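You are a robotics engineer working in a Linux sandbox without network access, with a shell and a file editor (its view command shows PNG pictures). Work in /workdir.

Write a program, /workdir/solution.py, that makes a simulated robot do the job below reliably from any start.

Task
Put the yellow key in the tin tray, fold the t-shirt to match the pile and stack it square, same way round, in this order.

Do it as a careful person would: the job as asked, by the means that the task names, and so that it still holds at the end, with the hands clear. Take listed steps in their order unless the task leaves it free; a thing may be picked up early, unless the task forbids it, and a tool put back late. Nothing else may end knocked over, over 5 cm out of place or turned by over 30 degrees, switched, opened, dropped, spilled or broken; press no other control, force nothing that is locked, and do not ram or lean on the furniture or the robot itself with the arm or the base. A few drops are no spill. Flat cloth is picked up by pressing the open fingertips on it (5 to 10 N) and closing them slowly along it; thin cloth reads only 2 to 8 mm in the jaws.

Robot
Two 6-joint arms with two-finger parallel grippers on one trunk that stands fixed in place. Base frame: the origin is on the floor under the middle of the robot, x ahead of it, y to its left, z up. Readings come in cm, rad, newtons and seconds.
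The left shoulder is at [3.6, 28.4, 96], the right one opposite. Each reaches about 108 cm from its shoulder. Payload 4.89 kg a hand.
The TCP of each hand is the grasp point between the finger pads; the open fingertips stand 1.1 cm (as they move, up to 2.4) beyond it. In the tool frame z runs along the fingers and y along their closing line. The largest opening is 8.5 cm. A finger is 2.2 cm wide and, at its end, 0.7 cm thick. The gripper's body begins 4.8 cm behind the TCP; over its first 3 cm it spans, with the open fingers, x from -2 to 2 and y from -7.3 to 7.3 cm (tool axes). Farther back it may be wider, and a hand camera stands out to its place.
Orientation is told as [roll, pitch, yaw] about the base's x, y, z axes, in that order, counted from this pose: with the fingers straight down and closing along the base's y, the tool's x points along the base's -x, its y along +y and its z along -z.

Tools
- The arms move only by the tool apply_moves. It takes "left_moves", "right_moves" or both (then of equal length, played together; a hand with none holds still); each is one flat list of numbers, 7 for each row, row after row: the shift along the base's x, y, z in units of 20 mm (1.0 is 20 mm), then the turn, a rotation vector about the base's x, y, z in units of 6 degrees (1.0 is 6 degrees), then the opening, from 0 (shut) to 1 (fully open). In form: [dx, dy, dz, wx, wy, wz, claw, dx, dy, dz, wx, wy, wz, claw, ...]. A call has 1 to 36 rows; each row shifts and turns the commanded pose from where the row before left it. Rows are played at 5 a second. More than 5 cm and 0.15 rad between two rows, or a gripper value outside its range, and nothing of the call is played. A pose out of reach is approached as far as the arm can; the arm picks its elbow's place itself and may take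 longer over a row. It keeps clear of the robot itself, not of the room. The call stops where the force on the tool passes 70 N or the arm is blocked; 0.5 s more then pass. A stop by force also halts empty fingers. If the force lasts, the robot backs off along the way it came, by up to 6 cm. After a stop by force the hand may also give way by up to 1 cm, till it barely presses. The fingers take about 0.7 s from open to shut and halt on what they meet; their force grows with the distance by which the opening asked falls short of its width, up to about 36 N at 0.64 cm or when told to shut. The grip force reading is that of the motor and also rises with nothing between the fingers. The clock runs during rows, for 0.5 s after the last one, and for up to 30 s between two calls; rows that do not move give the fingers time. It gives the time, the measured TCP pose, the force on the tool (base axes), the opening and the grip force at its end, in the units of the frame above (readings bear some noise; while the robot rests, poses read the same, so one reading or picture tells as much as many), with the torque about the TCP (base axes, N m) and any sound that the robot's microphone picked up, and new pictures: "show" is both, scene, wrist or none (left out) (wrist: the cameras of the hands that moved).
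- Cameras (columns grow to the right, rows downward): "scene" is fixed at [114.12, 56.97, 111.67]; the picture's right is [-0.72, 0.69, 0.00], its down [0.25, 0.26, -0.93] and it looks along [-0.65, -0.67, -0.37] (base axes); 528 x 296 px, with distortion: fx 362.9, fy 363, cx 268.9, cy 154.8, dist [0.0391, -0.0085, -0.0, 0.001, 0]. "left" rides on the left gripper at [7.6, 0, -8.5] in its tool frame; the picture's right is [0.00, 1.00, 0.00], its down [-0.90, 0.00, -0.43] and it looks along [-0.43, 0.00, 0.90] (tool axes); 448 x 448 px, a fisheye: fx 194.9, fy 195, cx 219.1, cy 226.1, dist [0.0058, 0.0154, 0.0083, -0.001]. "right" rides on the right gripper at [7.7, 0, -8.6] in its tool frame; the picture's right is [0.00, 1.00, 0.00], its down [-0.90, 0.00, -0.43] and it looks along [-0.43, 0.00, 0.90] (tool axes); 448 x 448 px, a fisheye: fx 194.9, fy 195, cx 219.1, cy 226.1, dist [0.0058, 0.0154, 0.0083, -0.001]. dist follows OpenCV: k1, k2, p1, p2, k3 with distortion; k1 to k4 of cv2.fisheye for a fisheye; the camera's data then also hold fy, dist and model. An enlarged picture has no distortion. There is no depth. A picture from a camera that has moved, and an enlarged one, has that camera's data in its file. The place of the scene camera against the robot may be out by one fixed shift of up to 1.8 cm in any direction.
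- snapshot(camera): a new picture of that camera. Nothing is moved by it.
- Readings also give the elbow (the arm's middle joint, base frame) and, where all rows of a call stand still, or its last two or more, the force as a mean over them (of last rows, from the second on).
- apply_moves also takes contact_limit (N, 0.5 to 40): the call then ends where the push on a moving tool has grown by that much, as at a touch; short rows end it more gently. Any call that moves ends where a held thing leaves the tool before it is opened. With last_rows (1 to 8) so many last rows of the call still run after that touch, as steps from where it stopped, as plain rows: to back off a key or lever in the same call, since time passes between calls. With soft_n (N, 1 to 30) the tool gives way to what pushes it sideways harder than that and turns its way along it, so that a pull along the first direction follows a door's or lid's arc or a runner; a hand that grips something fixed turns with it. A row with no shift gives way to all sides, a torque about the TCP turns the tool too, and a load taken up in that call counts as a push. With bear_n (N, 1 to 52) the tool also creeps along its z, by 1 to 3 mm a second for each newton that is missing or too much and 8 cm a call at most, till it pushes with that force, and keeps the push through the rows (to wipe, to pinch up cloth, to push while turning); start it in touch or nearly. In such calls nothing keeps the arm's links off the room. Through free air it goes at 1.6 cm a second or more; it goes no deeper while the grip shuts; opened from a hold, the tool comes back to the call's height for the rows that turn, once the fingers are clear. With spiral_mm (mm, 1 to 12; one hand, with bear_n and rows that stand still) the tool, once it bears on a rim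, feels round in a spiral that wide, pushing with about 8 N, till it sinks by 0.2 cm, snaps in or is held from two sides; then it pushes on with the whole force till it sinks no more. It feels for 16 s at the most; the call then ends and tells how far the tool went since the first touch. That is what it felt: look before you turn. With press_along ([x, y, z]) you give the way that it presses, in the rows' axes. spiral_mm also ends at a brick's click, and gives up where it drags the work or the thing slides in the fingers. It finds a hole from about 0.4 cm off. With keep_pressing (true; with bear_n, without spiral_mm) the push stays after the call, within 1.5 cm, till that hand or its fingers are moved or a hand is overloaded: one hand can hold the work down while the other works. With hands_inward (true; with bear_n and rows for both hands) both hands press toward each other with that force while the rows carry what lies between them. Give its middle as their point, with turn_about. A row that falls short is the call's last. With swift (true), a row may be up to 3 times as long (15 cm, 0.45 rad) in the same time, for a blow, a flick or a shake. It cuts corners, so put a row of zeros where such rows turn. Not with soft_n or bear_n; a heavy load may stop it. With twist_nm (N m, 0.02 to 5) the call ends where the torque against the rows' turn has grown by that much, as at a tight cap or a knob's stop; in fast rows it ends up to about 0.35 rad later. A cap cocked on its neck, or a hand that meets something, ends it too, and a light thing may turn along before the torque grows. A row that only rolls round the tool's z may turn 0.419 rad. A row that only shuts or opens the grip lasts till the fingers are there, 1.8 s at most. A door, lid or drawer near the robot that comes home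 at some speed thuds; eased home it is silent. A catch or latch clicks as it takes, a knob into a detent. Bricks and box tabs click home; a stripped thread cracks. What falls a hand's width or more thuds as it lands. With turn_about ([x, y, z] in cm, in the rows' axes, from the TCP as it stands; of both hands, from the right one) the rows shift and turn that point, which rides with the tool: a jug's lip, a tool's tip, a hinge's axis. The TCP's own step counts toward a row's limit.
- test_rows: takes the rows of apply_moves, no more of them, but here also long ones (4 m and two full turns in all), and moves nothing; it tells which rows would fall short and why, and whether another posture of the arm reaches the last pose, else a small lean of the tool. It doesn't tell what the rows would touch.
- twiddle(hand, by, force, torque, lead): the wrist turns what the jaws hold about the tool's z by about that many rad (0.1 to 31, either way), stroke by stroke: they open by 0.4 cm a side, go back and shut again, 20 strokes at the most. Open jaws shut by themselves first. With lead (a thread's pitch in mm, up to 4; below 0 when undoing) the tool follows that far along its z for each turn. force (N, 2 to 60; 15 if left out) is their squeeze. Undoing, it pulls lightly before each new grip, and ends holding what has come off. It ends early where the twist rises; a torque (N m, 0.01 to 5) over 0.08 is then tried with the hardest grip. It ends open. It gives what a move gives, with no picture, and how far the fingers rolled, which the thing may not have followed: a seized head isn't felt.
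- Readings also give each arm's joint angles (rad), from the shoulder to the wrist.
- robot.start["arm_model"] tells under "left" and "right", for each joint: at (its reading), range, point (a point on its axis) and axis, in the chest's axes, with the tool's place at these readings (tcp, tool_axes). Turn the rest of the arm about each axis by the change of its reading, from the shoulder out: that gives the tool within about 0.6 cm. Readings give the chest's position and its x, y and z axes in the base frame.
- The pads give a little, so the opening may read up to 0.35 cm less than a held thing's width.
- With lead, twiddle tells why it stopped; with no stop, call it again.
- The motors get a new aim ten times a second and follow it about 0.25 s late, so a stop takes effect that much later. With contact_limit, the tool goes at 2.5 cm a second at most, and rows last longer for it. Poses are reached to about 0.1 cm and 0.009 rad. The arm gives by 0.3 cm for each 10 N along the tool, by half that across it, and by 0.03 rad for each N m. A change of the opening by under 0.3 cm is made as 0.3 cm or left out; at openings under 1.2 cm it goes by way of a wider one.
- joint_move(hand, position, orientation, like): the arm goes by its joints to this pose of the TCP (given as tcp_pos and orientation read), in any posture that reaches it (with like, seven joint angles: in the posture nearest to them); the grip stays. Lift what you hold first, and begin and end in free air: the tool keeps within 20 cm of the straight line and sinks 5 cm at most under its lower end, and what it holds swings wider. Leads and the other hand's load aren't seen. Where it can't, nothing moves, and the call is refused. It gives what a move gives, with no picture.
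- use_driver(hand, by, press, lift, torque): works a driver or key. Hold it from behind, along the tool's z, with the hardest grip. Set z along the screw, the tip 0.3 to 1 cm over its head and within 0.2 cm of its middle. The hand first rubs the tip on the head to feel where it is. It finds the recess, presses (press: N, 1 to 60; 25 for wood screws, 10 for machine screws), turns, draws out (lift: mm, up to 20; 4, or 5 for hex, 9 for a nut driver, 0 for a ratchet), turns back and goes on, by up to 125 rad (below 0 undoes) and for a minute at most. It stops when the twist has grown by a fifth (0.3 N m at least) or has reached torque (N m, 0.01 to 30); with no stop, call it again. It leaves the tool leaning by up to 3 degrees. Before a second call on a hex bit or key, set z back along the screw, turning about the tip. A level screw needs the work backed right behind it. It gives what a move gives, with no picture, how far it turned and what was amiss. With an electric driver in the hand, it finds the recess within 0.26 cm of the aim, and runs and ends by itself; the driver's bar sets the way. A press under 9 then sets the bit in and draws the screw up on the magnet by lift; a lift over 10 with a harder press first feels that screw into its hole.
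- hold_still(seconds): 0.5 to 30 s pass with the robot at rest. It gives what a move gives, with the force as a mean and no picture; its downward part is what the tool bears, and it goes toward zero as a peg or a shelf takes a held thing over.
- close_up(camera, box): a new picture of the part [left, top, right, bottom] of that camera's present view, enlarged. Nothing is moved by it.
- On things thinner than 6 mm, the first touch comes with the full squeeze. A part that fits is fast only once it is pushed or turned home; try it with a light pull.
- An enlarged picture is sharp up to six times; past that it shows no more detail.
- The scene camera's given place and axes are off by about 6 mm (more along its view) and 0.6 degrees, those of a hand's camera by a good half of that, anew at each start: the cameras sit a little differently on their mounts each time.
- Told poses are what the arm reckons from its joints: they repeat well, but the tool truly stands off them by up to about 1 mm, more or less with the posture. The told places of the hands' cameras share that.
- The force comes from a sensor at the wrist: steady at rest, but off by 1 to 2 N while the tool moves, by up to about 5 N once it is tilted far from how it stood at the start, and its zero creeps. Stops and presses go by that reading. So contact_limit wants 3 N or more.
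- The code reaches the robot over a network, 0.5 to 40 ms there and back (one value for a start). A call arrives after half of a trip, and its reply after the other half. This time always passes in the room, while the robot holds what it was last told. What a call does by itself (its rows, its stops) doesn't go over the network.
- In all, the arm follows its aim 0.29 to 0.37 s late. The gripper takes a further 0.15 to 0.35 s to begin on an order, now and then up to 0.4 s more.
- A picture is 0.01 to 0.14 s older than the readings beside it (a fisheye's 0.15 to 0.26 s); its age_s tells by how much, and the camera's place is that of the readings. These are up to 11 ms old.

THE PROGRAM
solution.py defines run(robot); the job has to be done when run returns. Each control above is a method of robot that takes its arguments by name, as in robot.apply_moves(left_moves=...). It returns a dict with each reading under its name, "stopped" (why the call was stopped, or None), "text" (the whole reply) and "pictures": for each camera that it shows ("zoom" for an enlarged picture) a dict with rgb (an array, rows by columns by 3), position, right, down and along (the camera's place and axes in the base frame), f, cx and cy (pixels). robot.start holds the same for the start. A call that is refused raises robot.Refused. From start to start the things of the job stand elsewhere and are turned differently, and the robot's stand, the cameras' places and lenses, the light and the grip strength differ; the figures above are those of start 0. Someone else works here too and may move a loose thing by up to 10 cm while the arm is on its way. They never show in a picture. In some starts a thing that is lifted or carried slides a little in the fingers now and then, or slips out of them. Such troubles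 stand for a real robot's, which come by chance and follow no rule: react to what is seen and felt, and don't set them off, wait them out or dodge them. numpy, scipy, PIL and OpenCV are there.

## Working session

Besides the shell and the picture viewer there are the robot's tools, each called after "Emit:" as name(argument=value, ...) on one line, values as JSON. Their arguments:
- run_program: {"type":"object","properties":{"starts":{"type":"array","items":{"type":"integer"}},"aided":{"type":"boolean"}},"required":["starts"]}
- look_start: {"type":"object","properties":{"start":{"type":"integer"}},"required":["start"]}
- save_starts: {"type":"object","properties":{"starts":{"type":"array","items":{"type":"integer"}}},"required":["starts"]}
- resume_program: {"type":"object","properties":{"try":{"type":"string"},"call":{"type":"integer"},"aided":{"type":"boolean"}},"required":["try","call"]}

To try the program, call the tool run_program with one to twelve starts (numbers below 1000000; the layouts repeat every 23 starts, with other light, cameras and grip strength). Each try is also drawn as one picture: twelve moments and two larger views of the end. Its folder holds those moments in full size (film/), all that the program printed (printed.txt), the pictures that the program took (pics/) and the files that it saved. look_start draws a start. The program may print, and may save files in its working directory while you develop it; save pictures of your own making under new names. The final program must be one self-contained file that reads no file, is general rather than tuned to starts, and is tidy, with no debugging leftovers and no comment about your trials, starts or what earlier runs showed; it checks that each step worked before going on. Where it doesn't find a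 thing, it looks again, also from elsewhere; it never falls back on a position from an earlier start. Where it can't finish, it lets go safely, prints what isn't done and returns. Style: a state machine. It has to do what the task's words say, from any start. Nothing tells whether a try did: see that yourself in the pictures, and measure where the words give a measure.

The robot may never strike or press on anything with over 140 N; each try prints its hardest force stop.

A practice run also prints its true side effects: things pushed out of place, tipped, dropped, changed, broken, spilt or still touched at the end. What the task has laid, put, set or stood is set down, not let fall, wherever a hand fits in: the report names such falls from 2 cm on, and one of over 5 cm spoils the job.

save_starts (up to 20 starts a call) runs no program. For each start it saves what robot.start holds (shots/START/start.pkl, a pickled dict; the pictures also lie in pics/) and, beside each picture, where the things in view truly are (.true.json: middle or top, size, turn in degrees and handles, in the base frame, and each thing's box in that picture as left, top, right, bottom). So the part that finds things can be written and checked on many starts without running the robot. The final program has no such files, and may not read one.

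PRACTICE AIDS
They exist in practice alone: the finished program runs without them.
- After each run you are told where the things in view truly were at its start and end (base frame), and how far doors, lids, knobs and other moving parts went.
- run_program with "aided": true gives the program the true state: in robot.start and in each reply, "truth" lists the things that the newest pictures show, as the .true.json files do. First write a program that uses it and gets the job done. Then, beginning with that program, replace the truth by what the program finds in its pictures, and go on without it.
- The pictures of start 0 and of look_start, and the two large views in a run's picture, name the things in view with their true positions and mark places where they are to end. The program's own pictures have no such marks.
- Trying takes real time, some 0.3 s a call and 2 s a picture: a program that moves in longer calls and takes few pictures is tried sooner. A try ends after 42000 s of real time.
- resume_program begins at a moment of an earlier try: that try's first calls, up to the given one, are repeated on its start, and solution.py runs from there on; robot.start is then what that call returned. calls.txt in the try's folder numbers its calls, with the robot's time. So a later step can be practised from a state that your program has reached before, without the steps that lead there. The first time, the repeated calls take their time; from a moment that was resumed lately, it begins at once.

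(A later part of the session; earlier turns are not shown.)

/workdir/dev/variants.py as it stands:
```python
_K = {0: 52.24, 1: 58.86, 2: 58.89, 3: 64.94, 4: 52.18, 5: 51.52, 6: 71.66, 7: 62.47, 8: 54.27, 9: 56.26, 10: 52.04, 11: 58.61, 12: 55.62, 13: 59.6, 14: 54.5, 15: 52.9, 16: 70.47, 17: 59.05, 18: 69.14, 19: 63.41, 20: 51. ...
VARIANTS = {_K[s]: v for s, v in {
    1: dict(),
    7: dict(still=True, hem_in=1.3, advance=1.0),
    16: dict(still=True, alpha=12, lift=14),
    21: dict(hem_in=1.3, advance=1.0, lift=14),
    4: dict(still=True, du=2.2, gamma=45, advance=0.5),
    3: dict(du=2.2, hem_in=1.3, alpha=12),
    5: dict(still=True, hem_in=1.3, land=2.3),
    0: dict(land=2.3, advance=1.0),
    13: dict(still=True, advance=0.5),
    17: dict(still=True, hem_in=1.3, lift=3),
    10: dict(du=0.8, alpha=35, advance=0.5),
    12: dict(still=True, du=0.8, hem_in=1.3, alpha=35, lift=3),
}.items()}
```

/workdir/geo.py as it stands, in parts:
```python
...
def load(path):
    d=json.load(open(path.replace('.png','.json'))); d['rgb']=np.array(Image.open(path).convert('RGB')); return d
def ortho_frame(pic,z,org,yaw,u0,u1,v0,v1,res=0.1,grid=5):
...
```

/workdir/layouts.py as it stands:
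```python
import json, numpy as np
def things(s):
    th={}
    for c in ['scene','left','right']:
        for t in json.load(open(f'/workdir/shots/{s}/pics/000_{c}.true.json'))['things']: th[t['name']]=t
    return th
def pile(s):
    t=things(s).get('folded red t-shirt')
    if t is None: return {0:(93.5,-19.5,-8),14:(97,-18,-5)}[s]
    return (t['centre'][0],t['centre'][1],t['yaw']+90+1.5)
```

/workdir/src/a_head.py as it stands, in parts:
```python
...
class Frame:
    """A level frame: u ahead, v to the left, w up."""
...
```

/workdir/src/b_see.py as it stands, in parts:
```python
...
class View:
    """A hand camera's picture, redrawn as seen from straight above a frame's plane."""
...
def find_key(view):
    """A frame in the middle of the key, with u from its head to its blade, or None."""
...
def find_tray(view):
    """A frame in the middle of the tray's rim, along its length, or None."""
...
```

```bash
cd /workdir; grep -h -A12 "SHORT" runs/010_start16/printed.txt | tail -4 | cut -c1-200; for s in 16 5 17; do grep -E "edge|gap=0\.[1-7]" runs/010_start$s/printed.txt | sed -E 's/.*(t=[0-9.]+).*f=(\[[^]]*\]) (gap=[0-9.]+ gf=[0-9.]+).*/\1 \2 \3/' | tr '\n' ';' | cut -c1-420; echo; done; cat > /tmp/v.py <<'E'
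import sys,glob; sys.path.insert(0,'/workdir')
exec(open('/workdir/src/a_head.py').read()+open('/workdir/src/b_see.py').read())
from geo import load, ortho_frame
from PIL import Image
row=[]
for s,(x,y) in {1:(60,-22),7:(60,-22),21:(60,-27),0:(65,-27),13:(70,-27),10:(65,-22),12:(60,-17)}.items():
    Q=load(sorted(glob.glob(f'runs/010_start{s}/pics/*_right.png'))[-1])
    im=ortho_frame(Q,75.5,[x,y],0,-10,10,-11,11,0.1,0)[:200,:220].copy()
    k=find_key(View(Q,Frame(np.array([x,y,75.5])),(-25,25),(-25,25))); t=find_tray(View(Q,Frame(np.array([x,y,75.8])),(-25,25),(-25,25)))
    print(s,k and (k.origin.round(1),k.yaw),t and (t.origin.round(1),t.yaw)); row.append(im)
r2=[]
for s,(x,y,a) in {16:(50.1,20.5,0.5),5:(62.5,43.8,-11),17:(57.7,21,-4.4)}.items():
    L=[f for f in sorted(glob.glob(f'runs/010_start{s}/pics/*_left.png')) if abs(load(f)['position'][2]-114)<1]
    for f in L[-2:]: r2.append(ortho_frame(load(f),74.5,[x,y],a,-4,53,-16,16,0.125)[:456,:256])
a=np.hstack(row); b=np.hstack(r2); Image.fromarray(np.vstack([a[:,:1536],b])).save('view/o.png')
E
python3 /tmp/v.py
```

```text
Traceback (most recent call last):
t=35.8 [0.1, -1.5, 5.2] gap=0.32 gf=36.0;t=39.3 [1.2, -0.2, 0.2] gap=0.28 gf=35.7;right edge [-9.  -9.1 -9.  -9.1 -9.2] share 0.89;t=50.3 [-0.2, 2.5, 6.2] gap=0.4 gf=7.1;t=53.8 [0.4, -1.0, 1.2] gap=0.4 gf=7.1;edges [-9.4 -9.4 -9.2 -9.  -9.2] [ 9.6  9.8 10.  10.4 10.8] share 0.88;t=67.1 [-1.0, -0.5, 5.0] gap=0.28 gf=9.9;t=69.3 [1.0, -1.2, -0.4] gap=0.24 gf=9.3;

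t=34.4 [-0.5, -2.5, 5.6] gap=0.31 gf=21.1;t=37.9 [-0.2, -0.8, 0.4] gap=0.31 gf=21.0;right edge [-8.5 -8.8 -8.7 -9.1 -9.8] share 0.97;t=49.0 [0.0, 1.1, 5.1] gap=0.36 gf=20.5;t=52.6 [-0.2, 0.2, 1.7] gap=0.36 gf=21.2;edges [-11.4 -11.1 -10.8 -10.3 -10.4] [10.4  9.5  7.8  8.5  9.4] share 0.85;t=66.6 [-2.2, 1.5, 5.5] gap=0.41 gf=6.7;t=69.3 [-0.8, 1.0, -0.2] gap=0.31 gf=4.0;

t=34.8 [1.0, -1.8, 3.7] gap=0.24 gf=11.1;t=38.3 [1.4, -0.9, -0.8] gap=0.24 gf=11.4;right edge [-10.3  -8.8  -8.7  -8.7  -9.2] share 0.95;t=50.1 [0.4, 1.8, 5.7] gap=0.35 gf=15.1;t=53.6 [0.7, 0.0, 0.1] gap=0.35 gf=15.3;edges [-9.9 -9.  -8.9 -9.1 -9.8] [ 9.7 10.  10.1 10.3 10.4] share 0.9;t=68.4 [-1.8, 0.6, 6.7] gap=0.41 gf=37.2;t=70.9 [1.3, 1.1, -0.2] gap=0.35 gf=36.7;

1 (array([ 60. , -25.6,  75.5]), np.float64(270.0)) (array([ 60. , -21.8,  75.8]), np.float64(-90.0))
7 (array([ 60. , -25.2,  75.5]), np.float64(258.0)) (array([ 60.4, -22. ,  75.8]), np.float64(-90.0))
21 (array([ 59.2, -29.2,  75.5]), np.float64(270.0)) (array([ 59.6, -26.4,  75.8]), np.float64(-90.0))
0 (array([ 65. , -27.4,  75.5]), np.float64(90.0)) (array([ 65.2, -27.2,  75.8]), np.float64(-90.0))
13 (array([ 70.8, -30. ,  75.5]), np.float64(270.0)) (array([ 70.6, -26.8,  75.8]), np.float64(-90.0))
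10 (array([ 64.8, -16.6,  75.5]), np.float64(108.0)) (array([ 65. , -21. ,  75.8]), np.float64(-90.0))
12 (array([ 59.4, -20.4,  75.5]), np.float64(270.0)) (array([ 59.4, -17. ,  75.8]), np.float64(-90.0))
```

View /workdir/view/o.png

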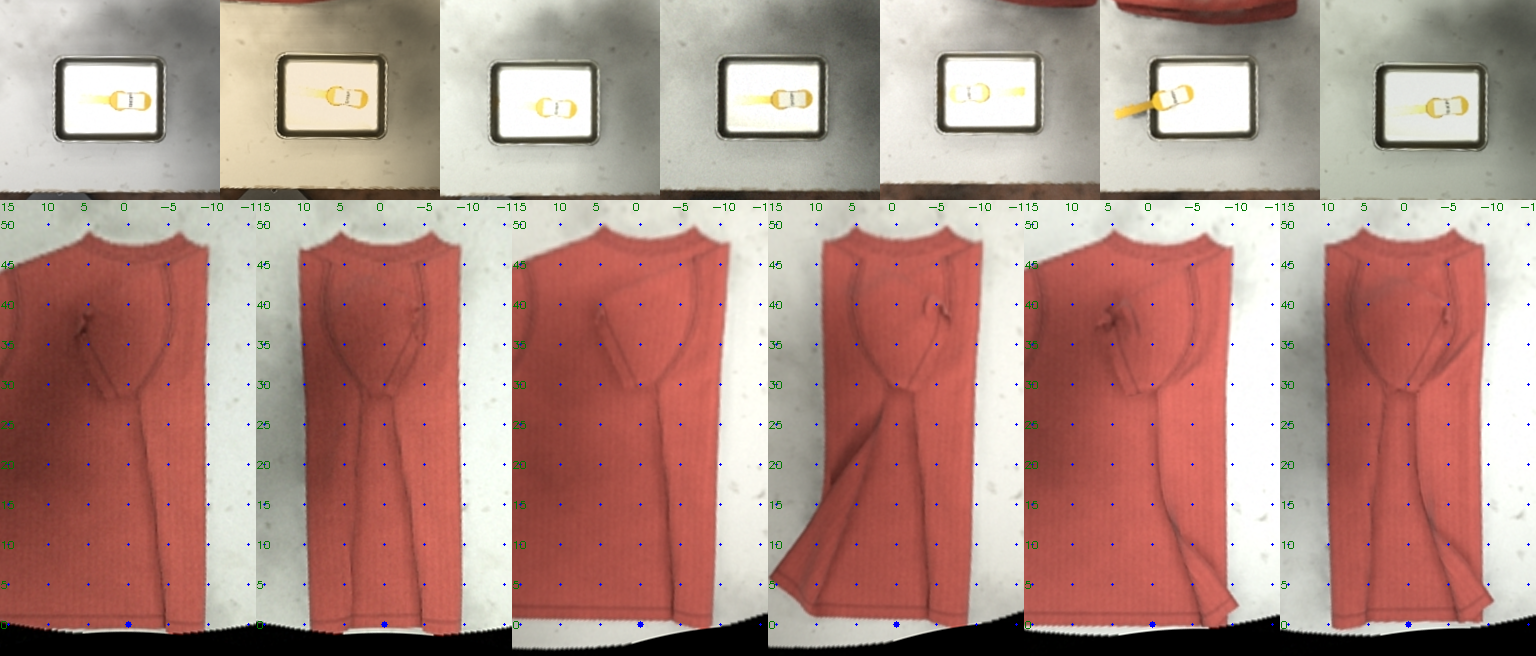

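```bash
cd /workdir; ls; ls src dev runs | head -100; wc -l src/*.py dev/spy.py dev/variants.py dev/mock2.py; cat build.sh
```

```text
build.sh
dev
geo.py
layouts.py
mont.py
pics
runs
shots
solution.py
src
start0
v5.py
view
dev:
e1.py
e2.py
e3.py
e4.py
e5.py
e6.py
fitcol.py
lib.py
lib2.py
mock.py
mock2.py
plan1.py
spy.py
t_see.py
t_see2.py
variants.py

runs:
003_start4
004_start14
004_start16
004_start21
005_start13
005_start16
005_start18
005_start21
005_start4
005_start5
006_start1
007_start0
007_start1
007_start10
007_start11
007_start2
007_start3
007_start4
007_start5
007_start6
007_start7
007_start8
007_start9
008_start0
008_start13
008_start14
008_start16
008_start17
008_start18
008_start20
008_start21
009_start22
010_start0
010_start1
010_start10
010_start12
010_start13
010_start16
010_start17
010_start21
010_start3
010_start4
010_start5
010_start7

src:
a_head.py
b_see.py
c_move.py
d_job.py
   47 src/a_head.py
  249 src/b_see.py
  134 src/c_move.py
  321 src/d_job.py
   22 dev/spy.py
   15 dev/variants.py
   82 dev/mock2.py
  870 total
cd /workdir; cat src/a_head.py src/b_see.py src/c_move.py src/d_job.py > solution.py
if [ "$1" = dev ]; then cat dev/spy.py dev/variants.py >> solution.py; fi
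```

```bash
cd /workdir; cat src/a_head.py src/b_see.py
```

```text
"""Put the yellow key in the tin tray, then fold the t-shirt and stack it on the pile.

The shirt lies face down with its hem toward the robot. One hand folds in each side, both hands
fold the hem up to the collar, and both turn the packet over sideways, like a page, onto the pile.
Lengths are in cm, angles in degrees and forces in N.
"""
from dataclasses import dataclass

import cv2
import numpy as np
from scipy import ndimage
from scipy.optimize import least_squares
from scipy.spatial.distance import cdist
from scipy.spatial.transform import Rotation as Rot

HANDS = ('left', 'right')
UP = np.array([0.0, 0.0, 1.0])


class Trouble(Exception):
    """A step did not work."""


def rot(yaw=0.0, pitch=0.0, roll=0.0):
    """From fingers down: roll points them to the left, pitch points them ahead."""
    return Rot.from_euler('xyz', [roll, -pitch, yaw], degrees=True)


@dataclass
class Frame:
    """A level frame: u ahead, v to the left, w up."""
    origin: np.ndarray
    yaw: float = 0.0

    def along(self, u, v, w=0.0):
        c, s = np.cos(np.radians(self.yaw)), np.sin(np.radians(self.yaw))
        return np.stack(np.broadcast_arrays(u * c - v * s, u * s + v * c, w), -1)

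    def at(self, u, v, w=0.0):
        return self.origin + self.along(u, v, w)

    def local(self, point):
        return rot(-self.yaw).apply(point - self.origin)

    def moved(self, u=0.0, v=0.0, w=0.0, turn=0.0):
        return Frame(self.at(u, v, w), self.yaw + turn)


# ---------------------------------------------------------------- seeing

# Left half of a t-shirt's outline, from the middle of the hem to the middle of the neck.
HALF_OUTLINE = np.array([(0, 0), (0, 18.2), (29.5, 18.2), (28, 22), (38.4, 27.6), (45.3, 15.3),
                         (50, 5.8), (48.7, 3.2), (48.3, 0)])
NECK = 48.3


def outline_points():
    points = [a + (b - a) * t for a, b in zip(HALF_OUTLINE, HALF_OUTLINE[1:])
              for t in np.linspace(0, 1, int(np.linalg.norm(b - a)) + 1, endpoint=False)]
    return np.vstack([points, np.multiply(points, [1, -1])])


OUTLINE = outline_points()


def disc(radius):
    return cv2.getStructuringElement(cv2.MORPH_ELLIPSE, (2 * radius + 1, 2 * radius + 1))


def morph(mask, operation, radius):
    return cv2.morphologyEx(mask.astype(np.uint8), operation, disc(max(1, round(radius)))) > 0


class View:
    """A hand camera's picture, redrawn as seen from straight above a frame's plane."""

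    def __init__(self, picture, frame, us, vs, cell=0.2):
        self.frame, self.cell = frame, cell
        self.u, self.v = np.meshgrid(np.arange(*us, cell), np.arange(*vs, cell), indexing='ij')
        ray = frame.at(self.u, self.v) - picture['position']
        x, y, z = (ray @ picture[axis] for axis in ('right', 'down', 'along'))
        off_axis = np.hypot(x, y) + 1e-9
        angle = np.arctan2(off_axis, z)
        bent = angle * np.polyval([*picture['dist'][::-1], 1], angle ** 2) / off_axis
        column = (picture['f'] * x * bent + picture['cx']).astype(np.float32)
        row = (picture['fy'] * y * bent + picture['cy']).astype(np.float32)
        rgb = cv2.GaussianBlur(picture['rgb'].astype(np.float32), (0, 0), 0.6)
        rgb = cv2.remap(rgb, column, row, cv2.INTER_LINEAR) / self.white(picture['rgb'])
        r, g, b = np.moveaxis(rgb + 0.01, -1, 0)
        self.grey = (r + g + b) / 3
        self.dark = r < 0.27
        self.red = (r - g > 0.25 * r) & (r - g > 1.6 * (g - b)) & ~self.dark
        self.yellow = np.clip(((g - b) / g - 0.04) / 0.2, 0, 1) * ((g - b > 1.1 * (r - g)) & (r > 0.95 * g) & ~self.dark)
        self.pale = (np.ptp(rgb, axis=-1) < 0.2 * self.grey) & (self.grey > 0.4)

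    @staticmethod
    def white(rgb):
        """The colour that the white table top has in this picture."""
        pixels = rgb[::3, ::3].reshape(-1, 3).astype(float)
        low = pixels.min(1)
        return np.median(pixels[low > 0.8 * np.percentile(low, 97)], axis=0)

    def uv(self, mask):
        return np.c_[self.u[mask], self.v[mask]]

    def index(self, uv):
        return ((uv - [self.u[0, 0], self.v[0, 0]]) / self.cell).T

    def blobs(self, mask, smallest, largest=np.inf):
        """Connected parts of a mask with an area between those bounds, the largest first."""
        count, labels, stats, _ = cv2.connectedComponentsWithStats(mask.astype(np.uint8))
        areas = stats[:, cv2.CC_STAT_AREA] * self.cell ** 2
        return [labels == k for k in np.argsort(-areas) if k and smallest <= areas[k] <= largest]

    def cloth(self, smallest=150, bridge=0.6):
        """Pieces of red cloth, their prints filled in, cut apart where they join more narrowly than bridge."""
        solid = morph(ndimage.binary_fill_holes(self.red), cv2.MORPH_OPEN, bridge / 2 / self.cell)
        return self.blobs(solid, smallest)

    def cloth_at(self, u, v):
        """The piece of cloth that lies nearest to a point."""
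        pieces = self.cloth()
        if not pieces:
            raise Trouble('no cloth is in view')
        return min(pieces, key=lambda piece: np.linalg.norm(self.uv(piece) - [u, v], axis=1).min())

    def box(self, mask):
        """The tightest rectangle: a frame in its middle along its length, its length and width."""
        (u, v), (a, b), turn = cv2.minAreaRect(self.uv(mask).astype(np.float32))
        turn = (turn + (90 if a < b else 0) + 90) % 180 - 90
        return self.frame.moved(u, v, turn=turn), max(a, b), min(a, b)

    def search(self, score, turns, reach):
        """The frame at which a pattern scores best, and that score.

        score(mean, u, v, turn) rates every place at once: u and v are the pattern's own axes, and
        mean(image, part) is an image's mean over a part of the pattern.
        """
        def mean(image, part):
            return cv2.filter2D(image.astype(np.float32), -1, (part / part.sum()).astype(np.float32),
                                borderType=cv2.BORDER_CONSTANT)

        def best(turn):
            u, v, _ = np.moveaxis(Frame(UP, -turn).along(*grid), -1, 0)
            scores = score(mean, u, v, turn)
            k = np.unravel_index(scores.argmax(), scores.shape)
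            return scores[k], self.u[k], self.v[k], turn

        steps = round(reach / self.cell)
        grid = np.mgrid[-steps:steps + 1, -steps:steps + 1] * self.cell
        rough = max(map(best, turns))[3]
        value, u, v, turn = max(map(best, rough + np.linspace(-0.5, 0.5, 5) * (turns[1] - turns[0])))
        return self.frame.moved(u, v, turn=turn), value

    def sides(self, mask, u):
        """Right and left edge of a mask at each u."""
        rows = np.clip(np.round((np.atleast_1d(u) - self.u[0, 0]) / self.cell).astype(int), 0, len(mask) - 1)
        return self.spans(mask[rows], self.v[0])

    def ends(self, mask, v):
        """Near and far edge of a mask at each v."""
        columns = np.round((np.atleast_1d(v) - self.v[0, 0]) / self.cell).astype(int)
        return self.spans(mask.T[columns], self.u[:, 0])

    def spans(self, lines, places):
        if not lines.any(1).all():
            raise Trouble('the cloth is not where it should be')
        return places[lines.argmax(1)] - self.cell / 2, places[::-1][lines[:, ::-1].argmax(1)] + self.cell / 2


def table_view(picture, height):
    return View(picture, Frame(np.array([0, 0, height])), (36, 128), (-58, 84), 0.3)


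def table_height(pictures):
    """The level at which both hand cameras see the flat cloth in the same place."""
    def agreement(height):
        a, b = (View(pictures[h], Frame(np.array([0, 0, height])), (45, 115), (-10, 70), 0.7) for h in HANDS)
        return (a.red & b.red).sum() / (1 + ((a.red | b.red) & ~a.dark & ~b.dark).sum())
    rough = max(np.arange(60.0, 90.0, 2.0), key=agreement)
    return max(rough + np.arange(-1.5, 1.6, 0.3), key=agreement)


def table_top(view):
    """Mask of the table top, with all that lies on it."""
    parts = view.blobs(morph(view.pale, cv2.MORPH_OPEN, 0.5 / view.cell), 250)
    if not parts:
        raise Trouble('the table is not in view')
    hull = cv2.convexHull(np.argwhere(parts[0])[:, ::-1].astype(np.int32))
    return cv2.fillConvexPoly(np.zeros(view.red.shape, np.uint8), hull, 1) > 0


def table_edge(picture, height):
    """How far ahead the table begins."""
    view = table_view(picture, height)
    solid = morph(morph(view.pale & (view.grey > 0.55) | view.red & (view.grey > 0.35), cv2.MORPH_CLOSE, 2), cv2.MORPH_OPEN, 4)
    near = np.abs(view.v[0] - picture['position'][1]) < 25
    return view.u[np.argmax(solid[:, near].mean(1) > 0.7), 0]


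def fit_outline(views, model, guess):
    """Lay points of the shirt's outline on the edges of the cloth: the frame and the share that fits."""
    frame = views[0].frame
    rim = np.zeros(views[0].red.shape, bool)
    for view in views:
        cloth = ndimage.binary_fill_holes(view.red)
        rim |= morph(cloth, cv2.MORPH_GRADIENT, 1) & ~morph(view.dark, cv2.MORPH_DILATE, 0.5 / view.cell)
    distance = ndimage.distance_transform_edt(~rim) * views[0].cell
    distance = ndimage.gaussian_filter(distance, 1.0)
    middle = model.mean(0)

    def placed(q):
        return frame.moved(q[0], q[1], turn=q[2]).moved(*-middle)

    def misses(q):
        uv = frame.local(placed(q).at(*model.T))[:, :2]
        return ndimage.map_coordinates(distance, views[0].index(uv), order=1, mode='nearest')

    q = np.array([*frame.local(guess.at(*middle))[:2], guess.yaw - frame.yaw])
    for slack in (2.0, 0.4):
        q = q + least_squares(lambda step: misses(q + step - 1), np.ones(3), loss='cauchy', f_scale=slack,
                              diff_step=0.03, max_nfev=25).x - 1
    return placed(q), np.mean(misses(q) < 0.6)


def find_shirt(picture, height):
    """The flat shirt's frame, in the middle of its hem, or None."""
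    view = table_view(picture, height + 0.2)
    view.red &= table_top(view)
    for piece in view.cloth(900, 9)[:1]:
        middle = view.frame.at(*view.uv(piece).mean(0))
        fits = [fit_outline([view], OUTLINE, Frame(middle, yaw).moved(-25.5)) for yaw in (-25, 0, 25)]
        frame, share = max(fits, key=lambda fit: fit[1])
        if share > 0.6:
            return frame
    return None


def rectangle(view, mask):
    """A folded piece near the middle of a view: a frame in its middle, its length and its width."""
    uv = view.uv(mask)
    us = np.linspace(*np.percentile(uv[:, 0], [17, 80]), 15)
    right, left = view.sides(mask, us)
    slope, offset = np.polyfit(us, (right + left) / 2, 1)
    frame = view.frame.moved(0, offset, turn=np.degrees(np.arctan(slope)))
    u = frame.local(view.frame.at(*uv.T))[:, 0]
    near, far = np.percentile(u, [0.3, 99.7])
    return frame.moved((near + far) / 2), far - near, np.percentile(left - right, 80)


def find_pile(picture, height):
    """A rough frame in the middle of the pile's top, or None."""
    view = table_view(picture, height)
    view.red &= table_top(view)
    for piece in view.cloth(300, 9):
        frame, length, width = view.box(piece)
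        if length < 34 and piece.sum() * view.cell ** 2 > 0.75 * length * width:
            return Frame(frame.origin, (frame.yaw + 45) % 90 - 45)
    return None


def find_key(view):
    """A frame in the middle of the key, with u from its head to its blade, or None."""
    ground = ndimage.median_filter(view.grey[::3, ::3], round(1.2 / view.cell) | 1)
    ground = cv2.resize(ground, view.grey.shape[::-1])
    marked = np.maximum(view.yellow, np.clip(np.abs(view.grey / ground - 1) / 0.15, 0, 0.7))

    def score(mean, u, v, turn):
        butt = (np.abs(u + 3.5) < 0.4) & (np.abs(v) < 0.7)
        collar = (np.abs(u - 0.1) < 0.4) & (np.abs(v) < 0.8)
        blade = (np.abs(u - 2.1) < 1.6) & (np.abs(v) < 0.4)
        around = (np.abs(u) < 5.2) & (np.abs(v) < 2.2) & ((np.abs(u) > 4.3) | (np.abs(v) > np.where(u > 1, 0.9, 1.4)))
        head = np.sqrt(np.maximum(0, mean(view.yellow, butt) * mean(view.yellow, collar)))
        return head * (0.4 + 0.6 * mean(marked, blade)) - mean(view.yellow, around)

    frame, value = view.search(score, np.arange(0, 360, 12), 5.8)
    return frame if value > 0.3 else None


def find_tray(view):
    """A frame in the middle of the tray's rim, along its length, or None."""
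    shade = ndimage.gaussian_filter(np.log(view.grey + 0.1), 0.1 / view.cell)
    du, dv = np.array(np.gradient(shade)) / view.cell
    bare = ~morph(view.red, cv2.MORPH_DILATE, 0.5 / view.cell)

    def score(mean, u, v, turn):
        c, s = np.cos(np.radians(turn)), np.sin(np.radians(turn))
        lengthwise, crosswise = np.abs(du * c + dv * s), np.abs(dv * c - du * s)
        ends, sides = (np.clip((a - b) / 0.6, 0, 1) * bare for a, b in ((lengthwise, crosswise), (crosswise, lengthwise)))
        walls = [mean(ends, (np.abs(u - k * 5.2) < 0.45) & (np.abs(v) < 3.6)) for k in (-1, 1)]
        walls += [mean(sides, (np.abs(v - k * 3.95) < 0.45) & (np.abs(u) < 4.8)) for k in (-1, 1)]
        return np.prod(np.maximum(walls, 0), axis=0) ** 0.25

    frame, value = view.search(score, np.arange(-90, 90, 8), 7.2)
    return frame if value > 0.3 else None
```

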